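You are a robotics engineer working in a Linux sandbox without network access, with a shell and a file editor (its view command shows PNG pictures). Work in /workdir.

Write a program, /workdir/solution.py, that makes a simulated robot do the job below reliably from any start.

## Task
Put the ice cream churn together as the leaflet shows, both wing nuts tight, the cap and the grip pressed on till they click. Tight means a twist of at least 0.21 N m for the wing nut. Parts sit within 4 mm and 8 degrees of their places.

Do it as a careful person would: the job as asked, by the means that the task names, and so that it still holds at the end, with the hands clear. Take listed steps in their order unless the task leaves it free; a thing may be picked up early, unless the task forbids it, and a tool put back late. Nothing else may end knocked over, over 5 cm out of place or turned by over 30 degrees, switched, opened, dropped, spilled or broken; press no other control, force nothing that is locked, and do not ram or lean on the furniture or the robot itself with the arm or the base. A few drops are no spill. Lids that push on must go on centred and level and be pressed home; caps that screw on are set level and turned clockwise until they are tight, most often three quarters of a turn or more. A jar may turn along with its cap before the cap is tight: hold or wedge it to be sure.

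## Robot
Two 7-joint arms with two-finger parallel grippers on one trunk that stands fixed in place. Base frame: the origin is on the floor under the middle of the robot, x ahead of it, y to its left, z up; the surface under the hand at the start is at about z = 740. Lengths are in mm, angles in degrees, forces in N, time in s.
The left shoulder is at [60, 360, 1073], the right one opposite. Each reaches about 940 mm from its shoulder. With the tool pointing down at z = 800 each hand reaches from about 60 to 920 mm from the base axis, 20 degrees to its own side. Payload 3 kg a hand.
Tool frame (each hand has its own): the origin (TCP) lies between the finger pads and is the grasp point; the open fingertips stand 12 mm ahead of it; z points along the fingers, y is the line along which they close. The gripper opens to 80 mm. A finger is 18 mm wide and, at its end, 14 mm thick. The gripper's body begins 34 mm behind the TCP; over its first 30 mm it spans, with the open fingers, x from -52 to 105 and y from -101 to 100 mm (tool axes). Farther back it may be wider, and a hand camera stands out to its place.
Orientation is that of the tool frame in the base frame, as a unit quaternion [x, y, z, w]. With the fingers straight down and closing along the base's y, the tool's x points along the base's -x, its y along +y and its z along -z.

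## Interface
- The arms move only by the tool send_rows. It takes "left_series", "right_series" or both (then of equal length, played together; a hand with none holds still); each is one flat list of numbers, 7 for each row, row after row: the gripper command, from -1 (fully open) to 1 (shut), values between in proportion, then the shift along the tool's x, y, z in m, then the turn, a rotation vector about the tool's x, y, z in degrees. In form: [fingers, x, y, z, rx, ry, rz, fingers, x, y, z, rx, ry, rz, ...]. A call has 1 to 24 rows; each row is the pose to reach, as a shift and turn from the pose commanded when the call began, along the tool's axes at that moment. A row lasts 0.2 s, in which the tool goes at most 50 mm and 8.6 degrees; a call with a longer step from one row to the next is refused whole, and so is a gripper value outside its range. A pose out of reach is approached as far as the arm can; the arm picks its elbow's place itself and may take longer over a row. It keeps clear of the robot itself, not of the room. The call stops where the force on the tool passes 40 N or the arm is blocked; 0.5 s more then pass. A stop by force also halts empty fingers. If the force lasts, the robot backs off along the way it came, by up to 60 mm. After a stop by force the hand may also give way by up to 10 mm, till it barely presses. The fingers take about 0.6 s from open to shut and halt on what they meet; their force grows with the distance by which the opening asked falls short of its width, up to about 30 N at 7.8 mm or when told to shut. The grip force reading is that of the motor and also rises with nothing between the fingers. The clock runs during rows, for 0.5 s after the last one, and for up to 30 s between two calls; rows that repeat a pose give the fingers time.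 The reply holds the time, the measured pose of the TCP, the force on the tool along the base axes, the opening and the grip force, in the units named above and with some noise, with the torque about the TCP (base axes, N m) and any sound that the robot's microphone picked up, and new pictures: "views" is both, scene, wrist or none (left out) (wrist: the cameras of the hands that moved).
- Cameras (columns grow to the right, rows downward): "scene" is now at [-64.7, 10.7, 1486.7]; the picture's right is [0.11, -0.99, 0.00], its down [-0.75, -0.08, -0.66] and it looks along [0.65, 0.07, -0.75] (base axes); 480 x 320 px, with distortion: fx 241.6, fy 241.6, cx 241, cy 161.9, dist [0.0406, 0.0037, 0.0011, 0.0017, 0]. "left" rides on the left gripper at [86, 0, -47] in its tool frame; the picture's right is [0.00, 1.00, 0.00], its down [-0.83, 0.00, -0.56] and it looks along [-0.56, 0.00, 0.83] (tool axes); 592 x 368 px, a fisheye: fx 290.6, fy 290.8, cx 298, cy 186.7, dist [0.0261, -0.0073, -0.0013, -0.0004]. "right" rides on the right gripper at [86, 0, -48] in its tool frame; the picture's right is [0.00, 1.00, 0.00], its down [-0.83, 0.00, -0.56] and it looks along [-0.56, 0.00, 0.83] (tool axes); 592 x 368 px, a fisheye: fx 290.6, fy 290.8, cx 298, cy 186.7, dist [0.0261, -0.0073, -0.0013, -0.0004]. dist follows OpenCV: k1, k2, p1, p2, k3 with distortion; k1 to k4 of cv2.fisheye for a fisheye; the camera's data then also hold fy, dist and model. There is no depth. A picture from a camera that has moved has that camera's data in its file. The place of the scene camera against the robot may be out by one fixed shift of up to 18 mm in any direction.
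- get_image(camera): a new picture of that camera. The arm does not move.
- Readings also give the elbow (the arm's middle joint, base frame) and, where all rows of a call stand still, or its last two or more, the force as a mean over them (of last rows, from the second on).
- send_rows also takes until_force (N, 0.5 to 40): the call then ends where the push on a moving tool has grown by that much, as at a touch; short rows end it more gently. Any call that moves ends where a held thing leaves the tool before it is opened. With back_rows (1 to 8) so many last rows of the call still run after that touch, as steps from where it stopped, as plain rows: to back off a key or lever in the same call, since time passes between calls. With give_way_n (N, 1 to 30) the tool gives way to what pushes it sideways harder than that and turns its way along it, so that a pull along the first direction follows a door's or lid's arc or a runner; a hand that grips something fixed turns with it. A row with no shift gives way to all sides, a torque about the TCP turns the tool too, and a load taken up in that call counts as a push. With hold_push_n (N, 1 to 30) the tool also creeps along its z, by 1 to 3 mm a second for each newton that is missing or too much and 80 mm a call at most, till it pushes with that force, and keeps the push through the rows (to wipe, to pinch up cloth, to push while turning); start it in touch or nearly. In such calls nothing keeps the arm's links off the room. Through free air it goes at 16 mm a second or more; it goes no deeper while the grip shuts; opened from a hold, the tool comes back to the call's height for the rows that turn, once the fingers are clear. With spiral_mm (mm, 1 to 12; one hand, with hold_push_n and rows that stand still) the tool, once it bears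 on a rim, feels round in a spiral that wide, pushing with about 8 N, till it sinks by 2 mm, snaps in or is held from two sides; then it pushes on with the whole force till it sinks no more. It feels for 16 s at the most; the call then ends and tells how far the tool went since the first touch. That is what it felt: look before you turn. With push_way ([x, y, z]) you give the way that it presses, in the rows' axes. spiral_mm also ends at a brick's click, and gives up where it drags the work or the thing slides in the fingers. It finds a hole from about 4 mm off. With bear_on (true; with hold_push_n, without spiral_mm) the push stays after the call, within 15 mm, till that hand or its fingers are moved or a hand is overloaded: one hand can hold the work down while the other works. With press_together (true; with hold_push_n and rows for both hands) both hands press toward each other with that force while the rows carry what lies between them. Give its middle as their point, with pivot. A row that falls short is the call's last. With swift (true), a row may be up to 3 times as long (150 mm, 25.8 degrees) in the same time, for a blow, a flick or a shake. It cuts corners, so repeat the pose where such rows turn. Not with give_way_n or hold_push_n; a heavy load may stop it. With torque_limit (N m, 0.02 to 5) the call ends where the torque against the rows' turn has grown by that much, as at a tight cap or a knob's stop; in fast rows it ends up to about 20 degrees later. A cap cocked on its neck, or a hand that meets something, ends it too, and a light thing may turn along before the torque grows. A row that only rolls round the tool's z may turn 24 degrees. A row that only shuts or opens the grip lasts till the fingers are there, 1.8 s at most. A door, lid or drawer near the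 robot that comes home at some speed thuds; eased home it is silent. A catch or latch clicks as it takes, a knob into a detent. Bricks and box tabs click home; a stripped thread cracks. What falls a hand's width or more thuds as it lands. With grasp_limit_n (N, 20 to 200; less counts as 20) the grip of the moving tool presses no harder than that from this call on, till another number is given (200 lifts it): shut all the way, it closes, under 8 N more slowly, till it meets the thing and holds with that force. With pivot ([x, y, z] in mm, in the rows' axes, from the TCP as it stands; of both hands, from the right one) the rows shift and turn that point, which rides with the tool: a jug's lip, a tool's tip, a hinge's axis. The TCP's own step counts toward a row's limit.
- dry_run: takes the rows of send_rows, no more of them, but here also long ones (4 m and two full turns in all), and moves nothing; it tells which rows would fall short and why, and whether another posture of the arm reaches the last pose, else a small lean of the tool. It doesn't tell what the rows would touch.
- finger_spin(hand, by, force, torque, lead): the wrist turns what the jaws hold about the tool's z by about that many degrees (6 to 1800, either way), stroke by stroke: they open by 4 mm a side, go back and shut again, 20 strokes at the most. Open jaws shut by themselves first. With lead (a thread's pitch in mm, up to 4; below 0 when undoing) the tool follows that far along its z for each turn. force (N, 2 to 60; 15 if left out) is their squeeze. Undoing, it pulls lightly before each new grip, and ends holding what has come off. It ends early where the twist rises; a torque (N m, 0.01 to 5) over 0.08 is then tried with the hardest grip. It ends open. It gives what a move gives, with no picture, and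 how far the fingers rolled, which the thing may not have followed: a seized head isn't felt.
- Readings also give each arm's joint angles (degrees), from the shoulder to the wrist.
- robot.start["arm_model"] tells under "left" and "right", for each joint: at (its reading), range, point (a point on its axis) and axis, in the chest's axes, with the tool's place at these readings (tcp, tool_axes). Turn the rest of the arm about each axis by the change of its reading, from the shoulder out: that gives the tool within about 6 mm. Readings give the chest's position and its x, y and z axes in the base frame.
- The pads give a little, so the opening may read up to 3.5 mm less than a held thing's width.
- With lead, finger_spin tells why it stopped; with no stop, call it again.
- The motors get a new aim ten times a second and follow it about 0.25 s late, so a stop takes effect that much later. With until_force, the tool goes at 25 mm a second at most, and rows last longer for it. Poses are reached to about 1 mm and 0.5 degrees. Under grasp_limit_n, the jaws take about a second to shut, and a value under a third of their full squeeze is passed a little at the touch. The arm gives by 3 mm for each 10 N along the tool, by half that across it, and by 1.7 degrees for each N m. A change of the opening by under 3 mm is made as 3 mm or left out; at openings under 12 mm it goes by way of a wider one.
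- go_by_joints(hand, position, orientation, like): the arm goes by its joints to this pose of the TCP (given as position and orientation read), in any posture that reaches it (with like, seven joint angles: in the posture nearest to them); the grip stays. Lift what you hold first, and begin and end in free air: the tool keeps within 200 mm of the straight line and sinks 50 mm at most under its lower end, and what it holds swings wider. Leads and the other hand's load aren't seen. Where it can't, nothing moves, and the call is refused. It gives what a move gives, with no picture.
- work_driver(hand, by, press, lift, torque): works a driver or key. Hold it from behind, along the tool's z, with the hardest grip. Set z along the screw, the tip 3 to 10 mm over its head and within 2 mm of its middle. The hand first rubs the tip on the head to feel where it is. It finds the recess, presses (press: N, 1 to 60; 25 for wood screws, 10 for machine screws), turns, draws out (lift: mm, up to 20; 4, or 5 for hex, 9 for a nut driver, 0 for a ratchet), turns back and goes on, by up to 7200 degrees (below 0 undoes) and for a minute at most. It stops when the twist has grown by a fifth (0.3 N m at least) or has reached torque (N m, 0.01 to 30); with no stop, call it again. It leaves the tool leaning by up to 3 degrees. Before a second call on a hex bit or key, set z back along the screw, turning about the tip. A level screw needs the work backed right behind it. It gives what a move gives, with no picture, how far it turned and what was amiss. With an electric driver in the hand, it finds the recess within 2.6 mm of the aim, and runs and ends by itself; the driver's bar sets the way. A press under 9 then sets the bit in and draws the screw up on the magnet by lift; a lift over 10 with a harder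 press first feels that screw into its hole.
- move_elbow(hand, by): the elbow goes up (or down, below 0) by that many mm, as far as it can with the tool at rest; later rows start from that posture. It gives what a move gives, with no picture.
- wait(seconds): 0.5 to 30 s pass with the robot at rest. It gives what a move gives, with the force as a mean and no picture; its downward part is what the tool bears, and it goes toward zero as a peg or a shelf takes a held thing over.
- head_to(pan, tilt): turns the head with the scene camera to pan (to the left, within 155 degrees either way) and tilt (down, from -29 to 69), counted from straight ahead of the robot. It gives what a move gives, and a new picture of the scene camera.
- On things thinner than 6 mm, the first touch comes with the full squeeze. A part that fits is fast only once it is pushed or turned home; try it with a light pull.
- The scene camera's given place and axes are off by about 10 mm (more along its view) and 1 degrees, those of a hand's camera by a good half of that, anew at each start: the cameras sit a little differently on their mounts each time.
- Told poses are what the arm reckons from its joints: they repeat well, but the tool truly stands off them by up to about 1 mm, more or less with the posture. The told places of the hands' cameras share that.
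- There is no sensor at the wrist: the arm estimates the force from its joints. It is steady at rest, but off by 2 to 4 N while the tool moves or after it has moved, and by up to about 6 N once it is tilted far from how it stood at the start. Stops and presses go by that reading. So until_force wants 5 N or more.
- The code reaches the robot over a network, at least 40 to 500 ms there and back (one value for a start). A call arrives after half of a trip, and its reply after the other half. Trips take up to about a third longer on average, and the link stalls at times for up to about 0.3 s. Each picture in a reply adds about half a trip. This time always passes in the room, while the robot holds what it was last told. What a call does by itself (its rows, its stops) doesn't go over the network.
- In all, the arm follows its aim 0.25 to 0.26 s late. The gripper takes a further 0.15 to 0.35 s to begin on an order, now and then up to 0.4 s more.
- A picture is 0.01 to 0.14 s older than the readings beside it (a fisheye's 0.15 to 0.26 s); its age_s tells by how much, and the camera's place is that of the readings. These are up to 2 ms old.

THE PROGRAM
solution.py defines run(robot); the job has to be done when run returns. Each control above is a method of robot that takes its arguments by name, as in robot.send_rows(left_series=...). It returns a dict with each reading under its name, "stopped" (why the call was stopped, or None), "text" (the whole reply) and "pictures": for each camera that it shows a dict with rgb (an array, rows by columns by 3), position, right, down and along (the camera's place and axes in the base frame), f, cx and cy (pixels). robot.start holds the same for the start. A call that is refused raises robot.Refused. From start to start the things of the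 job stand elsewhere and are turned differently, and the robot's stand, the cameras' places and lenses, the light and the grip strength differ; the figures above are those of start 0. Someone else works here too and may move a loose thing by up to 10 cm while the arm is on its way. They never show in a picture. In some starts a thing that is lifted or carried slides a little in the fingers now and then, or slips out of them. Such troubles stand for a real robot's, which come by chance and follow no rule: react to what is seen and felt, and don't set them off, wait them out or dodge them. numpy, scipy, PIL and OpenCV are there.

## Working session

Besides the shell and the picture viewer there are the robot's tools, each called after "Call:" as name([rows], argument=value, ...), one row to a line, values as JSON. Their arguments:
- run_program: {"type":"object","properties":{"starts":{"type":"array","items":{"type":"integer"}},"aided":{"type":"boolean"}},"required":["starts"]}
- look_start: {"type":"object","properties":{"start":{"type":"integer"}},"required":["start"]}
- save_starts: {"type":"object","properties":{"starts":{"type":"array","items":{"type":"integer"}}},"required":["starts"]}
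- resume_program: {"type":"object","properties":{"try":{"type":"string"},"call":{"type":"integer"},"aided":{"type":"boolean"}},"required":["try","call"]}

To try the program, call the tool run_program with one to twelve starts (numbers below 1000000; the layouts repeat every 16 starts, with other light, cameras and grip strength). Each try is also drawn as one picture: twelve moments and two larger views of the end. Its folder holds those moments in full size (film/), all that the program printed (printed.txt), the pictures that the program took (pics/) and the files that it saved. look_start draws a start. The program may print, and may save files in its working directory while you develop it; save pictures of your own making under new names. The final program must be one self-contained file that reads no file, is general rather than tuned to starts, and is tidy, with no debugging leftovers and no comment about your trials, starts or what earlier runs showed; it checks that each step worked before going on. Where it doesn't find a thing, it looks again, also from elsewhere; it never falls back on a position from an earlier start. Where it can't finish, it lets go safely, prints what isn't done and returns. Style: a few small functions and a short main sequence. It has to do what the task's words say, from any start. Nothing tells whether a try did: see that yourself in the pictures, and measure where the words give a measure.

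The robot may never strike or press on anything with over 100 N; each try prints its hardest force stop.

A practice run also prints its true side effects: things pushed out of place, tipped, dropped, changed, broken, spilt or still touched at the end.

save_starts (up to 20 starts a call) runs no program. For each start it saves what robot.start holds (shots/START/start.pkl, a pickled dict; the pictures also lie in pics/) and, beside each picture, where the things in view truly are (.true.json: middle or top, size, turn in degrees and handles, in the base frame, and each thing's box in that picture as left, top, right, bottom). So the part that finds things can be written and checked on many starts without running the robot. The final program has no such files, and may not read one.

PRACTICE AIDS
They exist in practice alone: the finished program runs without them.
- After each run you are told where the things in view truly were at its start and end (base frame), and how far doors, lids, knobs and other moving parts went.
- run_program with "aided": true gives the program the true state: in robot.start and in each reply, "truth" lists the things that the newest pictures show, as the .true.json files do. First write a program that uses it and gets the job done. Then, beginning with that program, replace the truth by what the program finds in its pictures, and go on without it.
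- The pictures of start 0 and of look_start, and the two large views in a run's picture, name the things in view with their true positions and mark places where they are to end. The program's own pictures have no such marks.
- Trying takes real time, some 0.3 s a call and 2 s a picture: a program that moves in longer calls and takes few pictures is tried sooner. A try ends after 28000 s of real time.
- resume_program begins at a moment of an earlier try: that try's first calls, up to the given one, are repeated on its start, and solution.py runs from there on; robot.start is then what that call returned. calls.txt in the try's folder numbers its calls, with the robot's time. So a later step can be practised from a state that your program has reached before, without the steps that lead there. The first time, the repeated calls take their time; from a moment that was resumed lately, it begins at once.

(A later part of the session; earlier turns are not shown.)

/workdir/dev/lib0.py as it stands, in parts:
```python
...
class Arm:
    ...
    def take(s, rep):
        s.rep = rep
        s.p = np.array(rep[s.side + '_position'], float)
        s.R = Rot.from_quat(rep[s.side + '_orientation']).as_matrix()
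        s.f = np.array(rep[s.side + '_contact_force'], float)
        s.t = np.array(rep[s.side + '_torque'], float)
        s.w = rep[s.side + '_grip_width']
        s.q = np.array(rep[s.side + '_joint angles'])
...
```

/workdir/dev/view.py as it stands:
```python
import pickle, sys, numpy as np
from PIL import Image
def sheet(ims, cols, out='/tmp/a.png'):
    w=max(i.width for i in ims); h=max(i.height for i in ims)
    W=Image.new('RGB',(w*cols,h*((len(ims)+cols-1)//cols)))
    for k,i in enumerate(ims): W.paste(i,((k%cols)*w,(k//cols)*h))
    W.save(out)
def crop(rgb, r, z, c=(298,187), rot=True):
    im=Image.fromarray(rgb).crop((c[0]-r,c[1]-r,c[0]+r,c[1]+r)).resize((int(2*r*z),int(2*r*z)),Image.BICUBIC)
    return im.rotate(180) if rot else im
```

View /tmp/a.png

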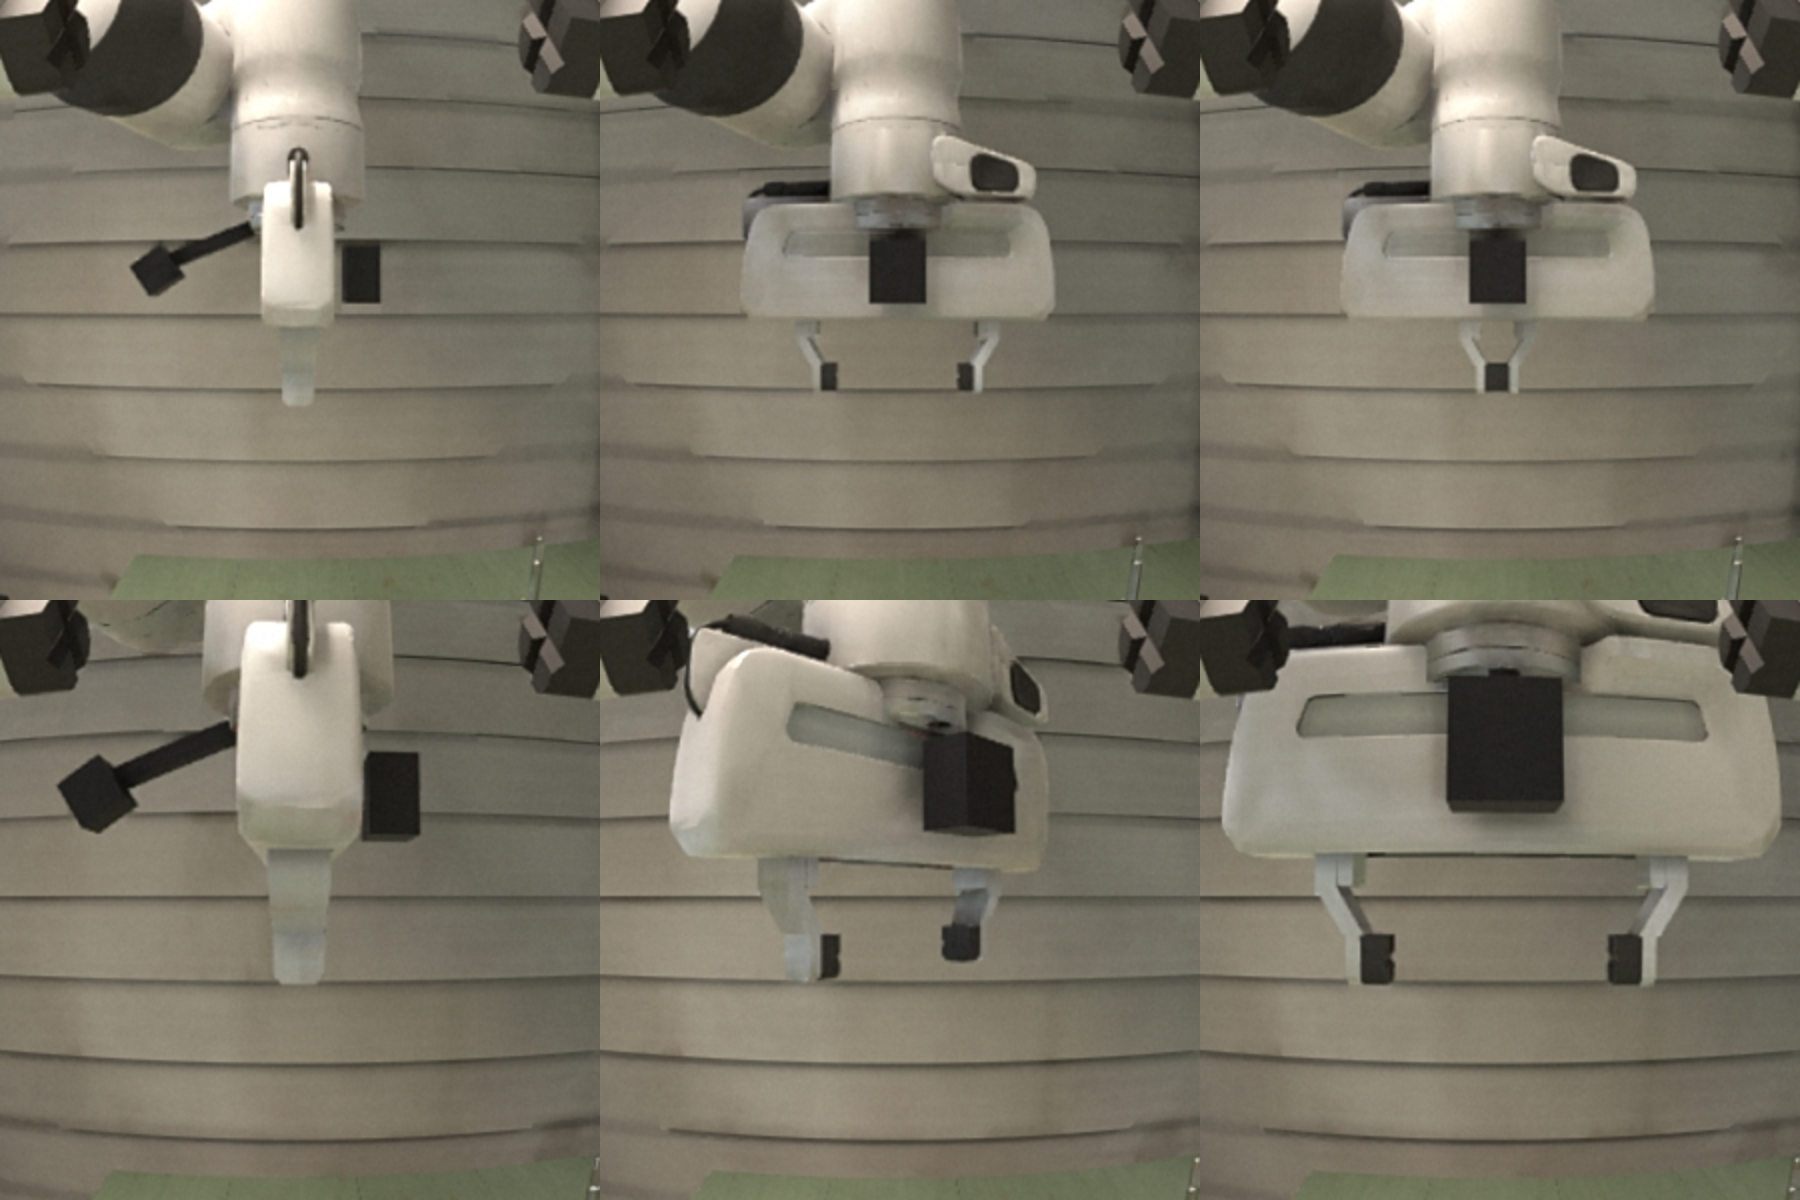

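View /tmp/b.png

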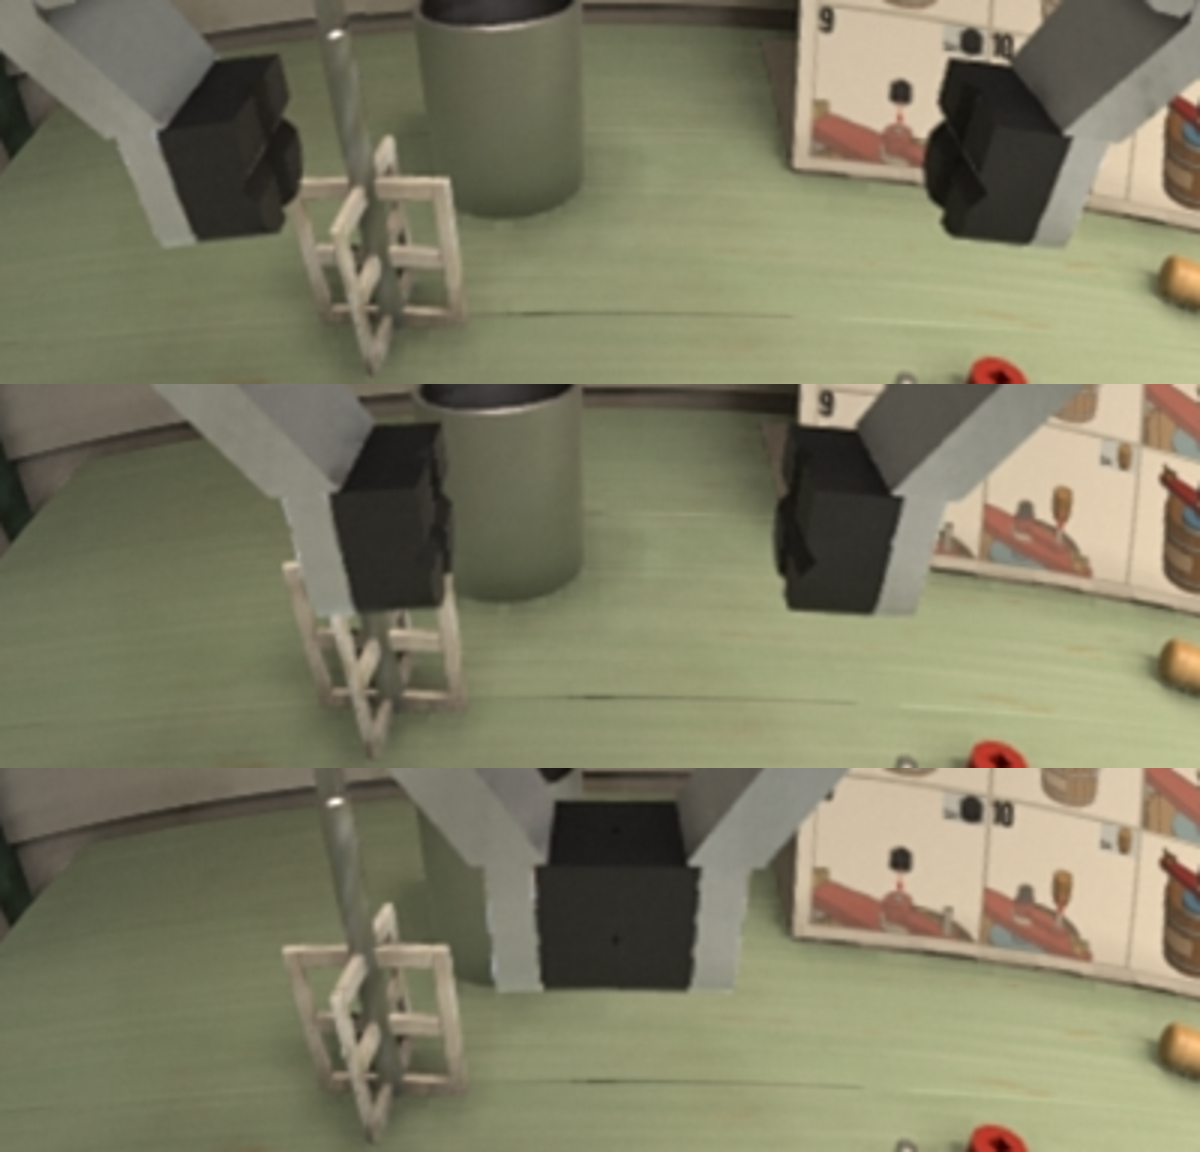

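```bash
cd /workdir/dev && cat > vis0.py <<'EOF'
import numpy as np, cv2, pickle, math
from scipy.spatial.transform import Rotation as Rot
from PIL import Image

def rotv(v): return cv2.Rodrigues(np.asarray(v, float))[0]
def rz(a):
    c, s = math.cos(math.radians(a)), math.sin(math.radians(a))
    return np.array([[c, -s, 0], [s, c, 0], [0, 0, 1.]])

class View:
    def __init__(s, pic, mount=np.zeros(6), tag=None):
        s.pic = pic; s.tag = tag
        s.rgb = pic['rgb']
        s.img = cv2.GaussianBlur(np.sqrt(pic['rgb'].astype(np.float32) + 8) * 16, (0, 0), 0.6)
        s.C0 = np.array(pic['position'], float)
        u, _, vt = np.linalg.svd(np.array([pic['right'], pic['down'], pic['along']], float).T)
        s.R0 = u @ vt
        s.f = np.array([pic['f'], pic['fy']]); s.c = np.array([pic['cx'], pic['cy']]); s.k = np.array(pic['dist'])
        s.mount(mount)
    def mount(s, m):
        s.C = s.C0 + s.R0 @ m[:3]; s.R = s.R0 @ rotv(np.radians(m[3:]))
    def project(s, P):
        q = (np.asarray(P, float) - s.C) @ s.R
        r = np.hypot(q[..., 0], q[..., 1]) + 1e-9
        t = np.arctan2(r, q[..., 2]); t2 = t * t
        d = t * (1 + t2 * (s.k[0] + t2 * (s.k[1] + t2 * (s.k[2] + t2 * s.k[3]))))
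        return q[..., :2] * (d / r)[..., None] * s.f + s.c
    def rays(s, uv):
        m = (np.asarray(uv, float) - s.c) / s.f
        d = np.hypot(m[..., 0], m[..., 1]) + 1e-9; t = d.copy()
        for _ in range(6):
            t2 = t * t
            t = d / (1 + t2 * (s.k[0] + t2 * (s.k[1] + t2 * (s.k[2] + t2 * s.k[3]))))
        q = np.concatenate([m * (np.sin(t) / d)[..., None], np.cos(t)[..., None]], -1)
        return q @ s.R.T
    def on_plane(s, uv, z):
        r = s.rays(uv)
        return s.C + r * ((z - s.C[2]) / r[..., 2])[..., None]
    def sample(s, uv, img=None):
        uv = uv.astype(np.float32)
        return cv2.remap(s.img if img is None else img, uv[..., 0], uv[..., 1], cv2.INTER_CUBIC, borderMode=cv2.BORDER_REPLICATE)

def circle(c, r, n=60):
    a = np.arange(n) * 2 * np.pi / n
    u = np.stack([np.cos(a), np.sin(a), 0 * a], 1)
    return np.asarray(c, float) + r * u, np.stack([-u[:, 1], u[:, 0], 0 * a], 1)
def line(a, b, n=8, m=0.12):
    a = np.asarray(a, float); b = np.asarray(b, float)
    t = np.linspace(m, 1 - m, n)[:, None]
    return a + t * (b - a), np.tile((b - a) / np.linalg.norm(b - a), (n, 1))
def sides(c, r, z0, z1, eye, n=8, r1=None):
    d = eye[:2] - np.asarray(c[:2]); L = np.linalg.norm(d); out = []
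    r1 = r if r1 is None else r1
    k = (r1 - r) / (z1 - z0); reye = r + k * (eye[2] - z0)
    b = math.acos(np.clip(reye / L, -1, 1))
    for sg in (1, -1):
        a = math.atan2(d[1], d[0]) + sg * b; u = np.array([math.cos(a), math.sin(a)])
        out.append(line([*(c[:2] + r * u), z0], [*(c[:2] + r1 * u), z1], n))
    return join(out)
def join(L): return np.concatenate([a for a, _ in L]), np.concatenate([b for _, b in L])

def edges(v, P, T, reach):
    uv = v.project(P); t = v.project(P + 0.1 * T) - uv
    t /= np.linalg.norm(t, axis=1)[:, None] + 1e-12
    n = np.stack([-t[:, 1], t[:, 0]], 1)
    o = np.arange(-reach - 1, reach + 1.01, 0.25)
    g = uv[:, None] + o[None, :, None] * n[:, None]
    prof = sum(v.sample(g + k * t[:, None]) for k in (-0.8, 0, 0.8)) / 3
    G = np.linalg.norm(prof[:, 4:] - prof[:, :-4], axis=2); o = o[2:-2]
    pk = (G[:, 1:-1] >= G[:, :-2]) & (G[:, 1:-1] > G[:, 2:])
    sc = np.where(pk, np.sqrt(G[:, 1:-1]) * np.exp(-0.5 * (o[1:-1] / (0.7 * reach)) ** 2), 0)
    i = sc.argmax(1) + 1; k = np.arange(len(P))
    a, b, c = G[k, i - 1], G[k, i], G[k, i + 1]
    off = o[i] + 0.125 * (a - c) / np.minimum(a - 2 * b + c, -1e-6)
    h, w = v.rgb.shape[:2]
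    ok = (sc.max(1) > 0) & (uv[:, 0] > 4) & (uv[:, 0] < w - 5) & (uv[:, 1] > 4) & (uv[:, 1] < h - 5)
    return uv + np.where(ok, off, 0)[:, None] * n, n, np.where(ok, np.clip((b - 2.5) / 6, 0, 1), 0)

def fit(model, x, views, prior, reaches=(6, 4, 3, 2, 2, 1.5), setup=None):
    """model(x, view) -> P, T, visible"""
    x = np.array(x, float); x0 = x.copy(); prior = np.array(prior, float); free = np.flatnonzero(prior > 0)
    def proj(x):
        if setup: setup(x)
        return np.concatenate([v.project(model(x, v)[0]) for v in views])
    for reach in reaches:
        if setup: setup(x)
        E = []
        for v in views:
            P, T, vis = model(x, v); q, n, w = edges(v, P, T, reach); E.append((q, n, w * vis))
        q, n, w = (np.concatenate(a) for a in zip(*E))
        u0 = proj(x); r = ((u0 - q) * n).sum(1)
        J = np.stack([((proj(x + 0.01 * np.eye(len(x))[j]) - u0) * n).sum(1) / 0.01 for j in free], 1)
        dx = np.zeros(len(free))
        for it in range(8):
            e = r + J @ dx
            W = w / (1 + (e / (0.25 * reach)) ** 2) ** 2 / 0.5 ** 2
            H = J.T @ (J * W[:, None]) + np.diag(prior[free] ** -2.)
            dx = -np.linalg.solve(H, J.T @ (W * r) + (x - x0)[free] / prior[free] ** 2)
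        x[free] += dx
    if setup: setup(x)
    e = r + J @ dx
    sd = np.zeros(len(x)); sd[free] = np.sqrt(np.diag(np.linalg.inv(H)))
    return x, sd, (w * (abs(e) < 0.6)).sum() / max(w.sum(), 1), np.sqrt((W * e * e).sum() / W.sum())

def overlay(v, P, vis=None, z=3, box=None, rot=True):
    uv = v.project(P)
    if vis is not None: uv = uv[np.asarray(vis, bool)]
    if box is None:
        lo = np.maximum(uv.min(0) - 12, 0).astype(int); hi = np.minimum(uv.max(0) + 12, [592, 368]).astype(int)
    else: lo, hi = np.array(box[:2]), np.array(box[2:])
    im = v.rgb[lo[1]:hi[1], lo[0]:hi[0]]
    if z > 20: z = z / max(im.shape[:2])
    im = cv2.resize(im, None, fx=z, fy=z, interpolation=cv2.INTER_CUBIC)
    for p in (uv - lo + 0.5) * z - 0.5:
        cv2.circle(im, (int(p[0] * 16), int(p[1] * 16)), 18, (255, 0, 255), -1, cv2.LINE_AA, 4)
    im = Image.fromarray(im)
    return im.rotate(180) if rot else im
EOF
cat > m_tub.py <<'EOF'
from vis0 import *
from view import sheet
np.set_printoptions(precision=2, suppress=True, linewidth=200)
o = pickle.load(open('../runs/005_start4/g.pkl', 'rb'))
V = [View(c[1], tag=c[0]) for c in o['cal']]
names = 'x y yaw ro ri zr r1 r2 zring px0 px1 py pz sx sr sz'.split()
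def model(x, v):
    cx, cy, yaw, ro, ri, zr, r1, r2, zg, px0, px1, py, pz, sx, sr, sz = x[:16]
    R = rz(yaw); c = np.array([cx, cy, 0]); eye = (v.C - c) @ R
    L = [circle([0, 0, zr], ro, 90), circle([0, 0, zr], ri, 90), circle([0, 0, zg], r1, 60), circle([0, 0, zg], r2, 60)]
    for s in (1, -1):
        L += [line([s*px0, -py, pz], [s*px0, py, pz]), line([s*px1, -py, pz], [s*px1, py, pz]), line([s*px0, py, pz], [s*px1, py, pz]), line([s*px0, -py, pz], [s*px1, -py, pz])]
        L += [sides(np.array([s*sx, 0.]), sr, pz + 2, sz - 2, eye, 6), circle([s*sx, 0, sz], sr - 0.6, 12)]
    P, T = join(L)
    t = (zr - P[:, 2]) / (eye[2] - P[:, 2]); X = P + t[:, None] * (eye - P)
    vis = (P[:, 2] > zr - 1) | (np.hypot(X[:, 0], X[:, 1]) < ri - 2)
    return P @ R.T + c, T @ R.T, vis
def setup(x):
    for v in V: v.mount(x[16:22] if v.tag == 'left' else x[22:28])
x = np.r_[560, 18, -115, 82, 74, 865, 41.5, 45, 760, 84, 108, 13, 880, 96, 3, 904, np.zeros(12)]
if __name__ == '__main__':
    pr = np.r_[1, 1, 1, 1, 2, 10, 2, 2, 10, 3, 1, 1, 10, 2, .3, 2, [5, 5, 5, .5, .5, .5] * 2]
    x, sd, inl, rms = fit(model, x, V, pr, (12, 10, 8, 6, 5, 4, 3, 2, 2, 1.5, 1.5), setup)
    print(dict(zip(names, x.round(2).tolist()))); print(x[16:]); print(sd, inl, rms)
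    sheet([overlay(V[i], *model(x, V[i])[::2], z=620) for i in (0, 2, 5, 6, 11, 16)], 3)
EOF
python3 m_tub.py
```

```text
{'x': 560.63, 'y': 18.7, 'yaw': -115.05, 'ro': 81.71, 'ri': 72.61, 'zr': 864.16, 'r1': 46.34, 'r2': 46.35, 'zring': 756.63, 'px0': 80.44, 'px1': 108.17, 'py': 11.46, 'pz': 878.4, 'sx': 95.06, 'sr': 2.68, 'sz': 902.84}
[ 1.06 -4.49 -1.24 -0.28 -0.01 -0.12  1.76 -3.33  2.45  0.04 -0.43 -0.25]
[0.02 0.02 0.02 0.03 0.03 0.08 0.04 0.04 0.17 0.05 0.07 0.03 0.09 0.05 0.02 0.1  0.09 0.09 0.11 0.02 0.02 0.02 0.09 0.09 0.11 0.02 0.02 0.02] 0.6719295 0.23276543544780864
```

View /tmp/a.png

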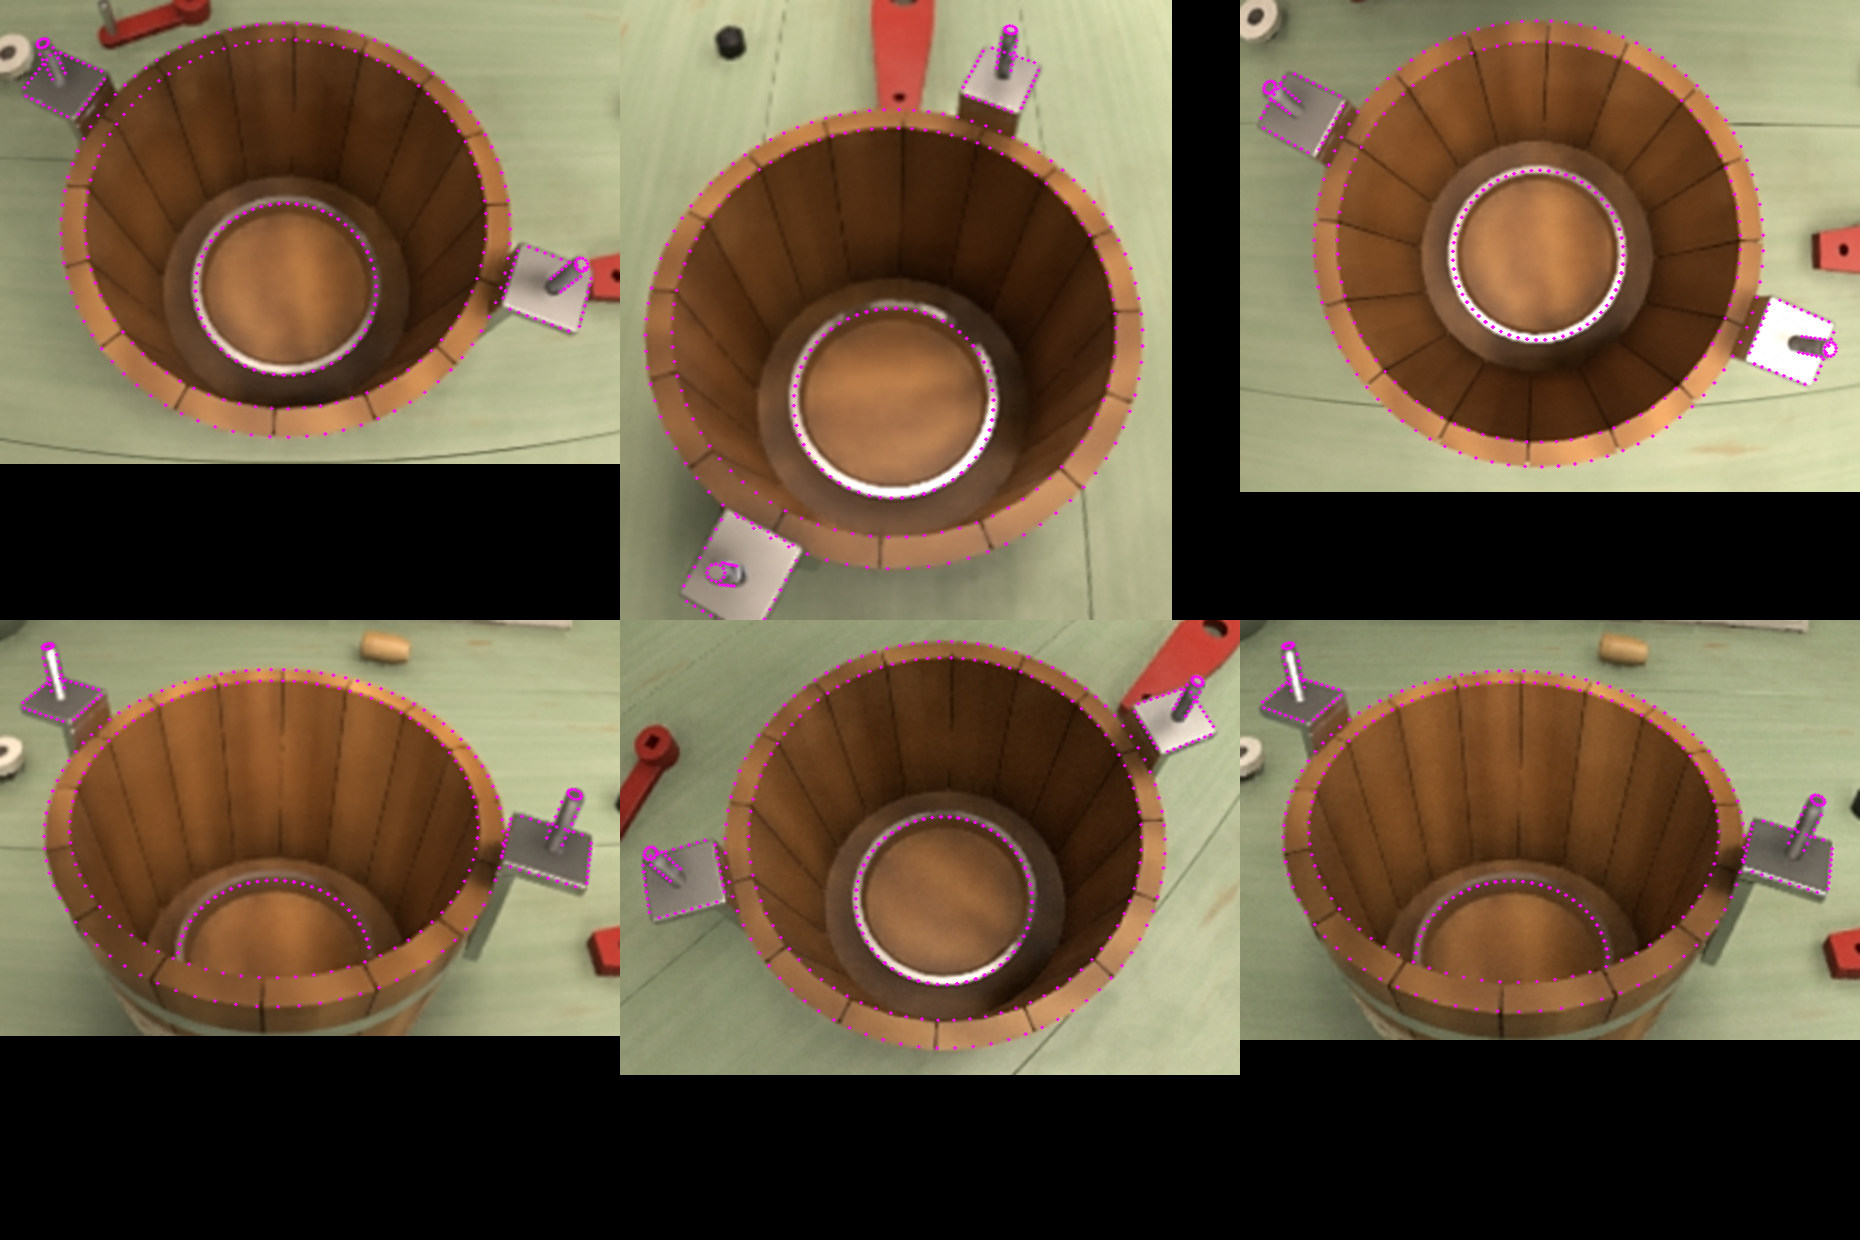

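```bash
cd /workdir/dev && cat > m_tub.py <<'EOF'
from vis0 import *
from view import sheet
import sys
np.set_printoptions(precision=2, suppress=True, linewidth=200)
o = pickle.load(open('../runs/005_start4/g.pkl', 'rb'))
names = 'x y yaw ro ri zr r1 r2 zring px0 px1 py pz sx sr sz rf zf'.split()
def gon(r, z, ph, n=5):
    a = np.radians(np.arange(17) * 22.5 + ph); Q = np.stack([r*np.cos(a), r*np.sin(a), z + 0*a], 1)
    return join([line(Q[i], Q[i+1], n, 0.2) for i in range(16)])
PH = 0
def model(x, v):
    cx, cy, yaw, ro, ri, zr, r1, r2, zg, px0, px1, py, pz, sx, sr, sz, rf, zf = x[:18]
    R = rz(yaw); c = np.array([cx, cy, 0]); eye = (v.C - c) @ R
    L = [gon(ro, zr, PH), gon(ri, zr, PH), circle([0, 0, zg], r1, 60), circle([0, 0, zg], r2, 60), gon(rf, zf, PH, 3)]
    for s in (1, -1):
        L += [line([s*px0, -py, pz], [s*px0, py, pz]), line([s*px1, -py, pz], [s*px1, py, pz]), line([s*px0, py, pz], [s*px1, py, pz]), line([s*px0, -py, pz], [s*px1, -py, pz])]
        L += [sides(np.array([s*sx, 0.]), sr, pz + 2, sz - 2, eye, 6), circle([s*sx, 0, sz], sr - 0.6, 12)]
    P, T = join(L)
    t = (zr - P[:, 2]) / (eye[2] - P[:, 2]); X = P + t[:, None] * (eye - P)
    vis = (P[:, 2] > zr - 1) | (np.hypot(X[:, 0], X[:, 1]) < ri - 2)
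    return P @ R.T + c, T @ R.T, vis
if __name__ == '__main__':
  for side, m in (('left', [1.06, -4.49, -1.24, -0.28, -0.01, -0.12]), ('right', [1.76, -3.33, 2.45, 0.04, -0.43, -0.25])):
    V = [View(c[1], tag=c[0]) for c in o['cal'] if c[0] == side]
    def setup(x):
        for v in V: v.mount(x[18:24])
    for PH in (11.25, 0):
        x = np.r_[560.6, 18.7, -115, 82.5, 73.5, 864.2, 44.5, 48.5, 760, 83, 108, 11.5, 879, 95, 3, 903, 64, 752, m]
        pr = np.r_[1, 1, 1, 1, 2, 10, 2, 2, 10, 3, 1, 1, 10, 2, .3, 2, 5, 5, [5, 5, 5, .5, .5, .5]]
        x, sd, inl, rms = fit(model, x, V, pr, (4, 3, 3, 2, 2, 2, 1.5, 1.5), setup)
        print(side, PH, dict(zip(names, x.round(2).tolist()))); print(x[18:], inl, rms)
    for v in V:
        p2 = np.r_[3, 3, 1, np.zeros(21)]
        y, sd, inl, rms = fit(model, x, [v], p2, (2, 1.5, 1.5)); print('   ', (y - x)[:3], round(inl, 2), round(rms, 2))
  sheet([overlay(V[i], *model(x, V[i])[::2], z=800) for i in (0, 5)], 2)
EOF
python3 m_tub.py
```

```text
left 11.25 {'x': 560.7, 'y': 18.56, 'yaw': -114.77, 'ro': 82.69, 'ri': 73.46, 'zr': 863.81, 'r1': 42.86, 'r2': 47.17, 'zring': 763.79, 'px0': 79.75, 'px1': 107.6, 'py': 11.82, 'pz': 878.41, 'sx': 94.73, 'sr': 2.81, 'sz': 902.47, 'rf': 64.41, 'zf': 753.46}
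[ 0.88 -4.11 -0.12 -0.13  0.04 -0.22] 0.8018525 0.20020813943518193
left 0 {'x': 560.71, 'y': 18.55, 'yaw': -114.78, 'ro': 82.67, 'ri': 73.44, 'zr': 863.79, 'r1': 42.86, 'r2': 47.17, 'zring': 763.74, 'px0': 79.8, 'px1': 107.59, 'py': 11.86, 'pz': 878.31, 'sx': 94.78, 'sr': 2.89, 'sz': 902.25, 'rf': 64.44, 'zf': 753.42}
[ 1.1  -4.18 -0.05 -0.14 -0.   -0.21] 0.8109317 0.20147576940845785
    [ 0.15 -0.21  0.06] 0.86 0.18
    [-0.02  0.13 -0.04] 0.84 0.19
    [ 0.   -0.05  0.04] 0.85 0.19
    [ 0.1  -0.09  0.02] 0.89 0.19
    [-0.06  0.03  0.01] 0.83 0.19
    [-0.16  0.52  0.23] 0.8 0.21
    [-0.   -0.32 -0.02] 0.87 0.19
    [-0.2   0.01  0.07] 0.86 0.19
    [-0.12  0.13  0.11] 0.83 0.19
    [ 0.13  0.01 -0.13] 0.82 0.19
right 11.25 {'x': 560.3, 'y': 19.14, 'yaw': -115.13, 'ro': 83.29, 'ri': 73.99, 'zr': 863.68, 'r1': 43.04, 'r2': 47.25, 'zring': 764.18, 'px0': 80.78, 'px1': 108.13, 'py': 11.71, 'pz': 877.95, 'sx': 95.3, 'sr': 2.73, 'sz': 902.9, 'rf': 64.55, 'zf': 753.95}
[ 1.89 -3.51  1.86  0.06 -0.38 -0.06] 0.7812032 0.20811966316482197
right 0 {'x': 560.29, 'y': 19.14, 'yaw': -115.12, 'ro': 83.28, 'ri': 73.98, 'zr': 863.7, 'r1': 43.05, 'r2': 47.26, 'zring': 764.04, 'px0': 80.78, 'px1': 108.13, 'py': 11.71, 'pz': 877.88, 'sx': 95.29, 'sr': 2.73, 'sz': 902.84, 'rf': 64.68, 'zf': 753.59}
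[ 1.88 -3.52  1.9   0.07 -0.38 -0.07] 0.79439515 0.2073117165163923
    [-0.34 -0.13  0.04] 0.86 0.19
    [0.1  0.16 0.06] 0.82 0.19
    [-0.07 -0.    0.  ] 0.8 0.19
    [-0.04 -0.04 -0.01] 0.81 0.18
    [-0.09  0.06  0.12] 0.82 0.19
    [-0.05 -0.01 -0.03] 0.86 0.18
    [-0.46 -0.1   0.21] 0.82 0.23
    [ 0.35  0.03 -0.03] 0.84 0.19
    [ 0.47 -0.05  0.05] 0.74 0.21
    [-0.01  0.02 -0.09] 0.88 0.18
```

View /tmp/a.png

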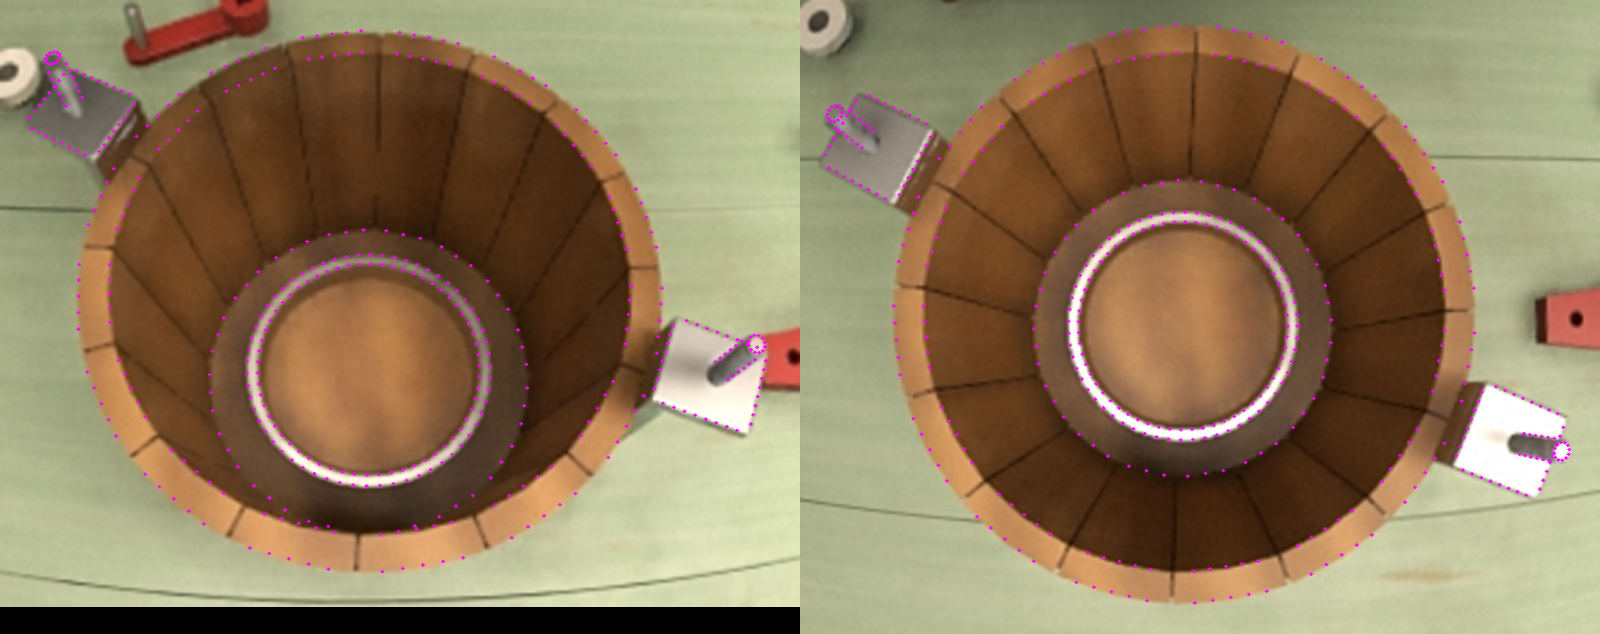

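```bash
cd /workdir/dev && cat > m_parts.py <<'EOF'
from vis0 import *
from view import sheet
np.set_printoptions(precision=2, suppress=True, linewidth=200)
o = pickle.load(open('../runs/004_start13/close.pkl', 'rb'))
def tubm(x, v):
    R = rz(x[2]); c = np.array([x[0], x[1], 0]); eye = (v.C - c) @ R
    L = [circle([0,0,864.5], 82, 90), circle([0,0,864.5], 73, 90), circle([0, 0, 764.5], 43, 60), circle([0, 0, 764.5], 47.2, 60), circle([0,0,754],63.7)]
    px0, px1, py, pz = 80.2, 108, 12, 879
    for s in (1, -1):
        L += [line([s*px0, -py, pz], [s*px0, py, pz]), line([s*px1, -py, pz], [s*px1, py, pz]), line([s*px0, py, pz], [s*px1, py, pz]), line([s*px0, -py, pz], [s*px1, -py, pz])]
    P, T = join(L)
    t = (864.5 - P[:, 2]) / (eye[2] - P[:, 2]); X = P + t[:, None] * (eye - P)
    vis = (P[:, 2] > 860) | (np.hypot(X[:, 0], X[:, 1]) < 71)
    return P @ R.T + c, T @ R.T, vis
V = [View(p) for p in o['tub']]
def setup(x):
    for v in V: v.mount(x[-6:])
x, sd, inl, rms = fit(tubm, np.r_[456, -152, -99, np.zeros(6)], V, np.r_[1, 1, 1, 5, 5, 5, .5, .5, .5], (12, 10, 8, 6, 4, 3, 2, 2, 1.5), setup)
print(x, inl, rms); MR = x[3:]
def place(L, x):
    P, T = join(L); R = rz(x[2]); return P @ R.T + [x[0], x[1], 0], T @ R.T, np.ones(len(P), bool)
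def eye(x, v): return (v.C - [x[0], x[1], 0]) @ rz(x[2])
def poly(Q, z, n=5): return [line([*Q[i], z], [*Q[(i+1) % len(Q)], z], n) for i in range(len(Q))]
def near(c, r, e, n=40):
    P, T = circle(c, r, n); d = e[:2] - np.array(c[:2]); a0 = math.atan2(d[1], d[0])
    a = a0 + np.linspace(-1.2, 1.2, n // 2); u = np.stack([np.cos(a), np.sin(a), 0 * a], 1)
    return np.array(c) + r * u, np.stack([-u[:, 1], u[:, 0], 0 * a], 1)
ims = []
def go(name, m, x, pr, names, pics, mount=None, reach=(5, 4, 3, 2, 2, 1.5, 1.5)):
    global V
    V = [View(p, MR if mount is None else mount) for p in pics]
    x, sd, inl, rms = fit(m, x, V, pr, reach)
    print(name, dict(zip(names.split(), x.round(2).tolist())), round(inl, 2), round(rms, 2))
    ims.append(overlay(V[1], *m(x, V[1])[::2], z=470)); return x
def yoke(x, v):
    _, _, _, z, L, w0, l1, w1, rc, hx, hr = x
    Q = [(L, w0), (l1, w1), (-l1, w1), (-L, w0), (-L, -w0), (-l1, -w1), (l1, -w1), (L, -w0)]
    return place(poly(Q, z, 8) + [circle([0, 0, z], rc, 30), circle([hx, 0, z], hr, 14), circle([-hx, 0, z], hr, 14)], x)
go('yoke', yoke, [482, -420, 176, 752, 112, 12, 20, 22, 10.5, 95, 3.7], [2, 2, 2, .01, 2, 2, 5, 2, 2, 2, 1], 'x y yaw z L w0 l1 w1 rc hx hr', o['yoke'])
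def crank(x, v):
    _, _, _, zh, rh, sq, za, wa, px, pr, pz = x; e = eye(x, v)
    L = [circle([0, 0, zh], rh, 40)] + poly([(sq, sq), (-sq, sq), (-sq, -sq), (sq, -sq)], zh, 5)
    L += [line([16, wa, za], [55, wa, za]), line([16, -wa, za], [55, -wa, za]), sides(np.array([px, 0.]), pr, za + 2, pz - 2, e), circle([px, 0, pz], pr - .7, 14), sides(np.array([0., 0]), rh, 746, zh, e, 5)]
    return place(L, x)
go('crank', crank, [737 + 28*.174, -330 - 28*.985, 100, 756, 13, 4.4, 748, 9, 60, 3.5, 778], [2, 2, 2, 3, 1, 1, 3, 2, 3, 1, 3], 'x y yaw zh rh sq za wa px pr pz', o['crank'])
def cap(x, v):
    _, _, _, r, z1, r2, z2, z0 = x; e = eye(x, v)
    return place([circle([0, 0, z1], r, 40), circle([0, 0, z2], r2, 30), near([0, 0, z0], r, e)], x)
go('cap', cap, [617, -247, 0, 10, 753, 6, 757, 740], [2, 2, 0, 1, 2, 2, 1, .1], 'x y yaw r z1 r2 z2 z0', o['cap'])
def can(x, v):
    _, _, _, r, ri, z, rb, zb = x
    return place([circle([0, 0, z], r), circle([0, 0, z], ri)], x)
go('can', can, [624, -45, 0, 40, 37.5, 845, 37.5, 743], [2, 2, 0, 1, 1, 1, 0, 0], 'x y yaw r ri z', o['can'])
def revolve(prof, c, ax, e):
    out = []
    for (s0, r0), (s1, r1) in zip(prof[:-1], prof[1:]):
        a = np.cross(ax, [0, 0, 1.]); a /= np.linalg.norm(a); B = np.stack([a, np.cross(ax, a), ax], 1)
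        P, T = sides(np.zeros(2), r0, s0, s1, (e - c) @ B, 6, r1); out.append((P @ B.T + c, T @ B.T))
    return out
def grip(x, v):
    _, _, yaw, z, r0, s1, r1, s2, r2, rh, r3 = x; c = np.array([x[0], x[1], z]); ax = rz(yaw) @ [1, 0, 0]
    L = revolve([(-20, r0), (s1, r1), (s2, r2)], c, ax, v.C)
    a = np.cross(ax, [0, 0, 1.]); B = np.stack([a, np.cross(ax, a), ax], 1)
    vis = [np.ones(24, bool)]
    for s, r in ((-20, r0), (-20, rh), (20, r3)):
        P, T = circle([0, 0, s], r, 24); L.append((P @ B.T + c, T @ B.T)); vis.append(np.full(24, (v.C - c) @ ax * np.sign(s) > 25))
    P, T = join(L); return P, T, np.concatenate(vis)
go('grip', grip, [703, -461, -19, 752.5, 9, -9, 12.5, 15, 12, 4, 9.5], [2, 2, 3, 1, 1, 3, 1, .1, 1, 1, 2], 'x y yaw z r0 s1 r1 s2 r2 rh r3', o['grip'])
# left camera: calibrate on the lid and the dasher together
def lid(x, v):
    _, _, _, r, z1, rb, z2, rh, z3, z0 = x[:10]; e = eye(x, v)
    return place([circle([0, 0, z1], r), circle([0, 0, z2], rb, 40), circle([0, 0, z2], rh, 24), near([0, 0, z3], rb, e, 24), near([0, 0, z0], r, e)], x)
V = [View(p) for p in o['lid']]
x, sd, inl, rms = fit(lid, np.r_[456, 299, 0, 41, 748, 13, 764, 6.5, 751, 745, np.zeros(6)], V, np.r_[.3, .3, 0, .3, 3, 1, .3, 1, 3, 3, 5, 5, 5, .5, .5, .5], (14, 12, 10, 8, 6, 4, 3, 2, 2, 1.5), setup)
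print('lid r z1 rb z2 rh z3 z0', x, inl, rms); ML = x[-6:]; ims.append(overlay(V[2], *lid(x, V[2])[::2], z=470))
def bush(x, v): return place([circle([0, 0, 760], x[3]), circle([0, 0, 760], x[4])], x)
go('bush', bush, [431, 108, 0, 15, 6], [3, 3, 0, 1, 1], 'x y yaw r rh', o['bush'][:1] * 2, ML)
def dash(x, v):
    _, _, _, r, zs, sq, zq, rp, zt, zp, w, rr = x; e = eye(x, v)
    L = [sides(np.zeros(2), r, 850, zs, e, 12), near([0, 0, zs], r, e, 20), sides(np.zeros(2), rp, zq + 2, zt - 1, e, 5), circle([0, 0, zt], rp - .4, 16)]
    Q = np.array([(sq, sq), (-sq, sq), (-sq, -sq), (sq, -sq)])
    L += poly(Q, zq, 4) + [line([*q, zs + 2], [*q, zq], 6) for q in Q]
    for k in range(4):
        R = rz(90 * k)
        L += [line(R @ [10, s * w, zp], R @ [rr, s * w, zp]) for s in (1, -1)] + [line(R @ [rr, -w, zp], R @ [rr, w, zp], 2)]
    return place(L, x)
go('dasher', dash, [700, 299, -126, 5.5, 882, 4, 900, 3, 908, 810, 2, 35], [2, 2, 2, 1, 3, 1, 3, 1, 1, 8, 1, 1], 'x y yaw r zs sq zq rp zt zp w rr', o['dasher'] + o['dasher_b'], ML)
sheet(ims, 4)
EOF
python3 m_parts.py
```

```text
[ 455.97 -153.5   -99.08   -0.72   -1.13   -5.48    0.02   -0.18   -0.31] 0.8889215 0.1895049445521258
yoke {'x': 481.83, 'y': -421.18, 'yaw': 175.83, 'z': 752.0, 'L': 111.57, 'w0': 11.33, 'l1': 19.05, 'w1': 22.44, 'rc': 10.21, 'hx': 94.97, 'hr': 3.51} 0.64 0.21
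crank {'x': 741.87, 'y': -359.73, 'yaw': 100.64, 'zh': 756.71, 'rh': 12.9, 'sq': 4.43, 'za': 746.57, 'wa': 8.9, 'px': 59.37, 'pr': 3.33, 'pz': 780.99} 0.81 0.21
cap {'x': 616.54, 'y': -248.7, 'yaw': 0.0, 'r': 9.86, 'z1': 753.3, 'r2': 5.93, 'z2': 757.64, 'z0': 740.02} 0.79 0.2
can {'x': 623.83, 'y': -45.94, 'yaw': 0.0, 'r': 40.25, 'ri': 37.13, 'z': 843.53} 0.87 0.18
grip {'x': 702.39, 'y': -462.57, 'yaw': -18.87, 'z': 751.67, 'r0': 8.99, 's1': -7.95, 'r1': 12.58, 's2': 15.0, 'r2': 12.54, 'rh': 3.42, 'r3': 9.11} 0.8 0.19
lid r z1 rb z2 rh z3 z0 [456.36 299.     0.    41.11 749.13  12.24 764.13   6.18 749.25 749.24  -1.25  -0.6    9.69  -0.24  -0.11  -0.22] 0.6868293 0.20535360276108058
bush {'x': 430.87, 'y': 108.31, 'yaw': 0.0, 'r': 15.09, 'rh': 5.96} 0.99 0.11
dasher {'x': 700.77, 'y': 299.52, 'yaw': -126.14, 'r': 5.48, 'zs': 881.55, 'sq': 3.56, 'zq': 899.24, 'rp': 2.86, 'zt': 906.12, 'zp': 810.13, 'w': 1.58, 'rr': 34.13} 0.62 0.24
```

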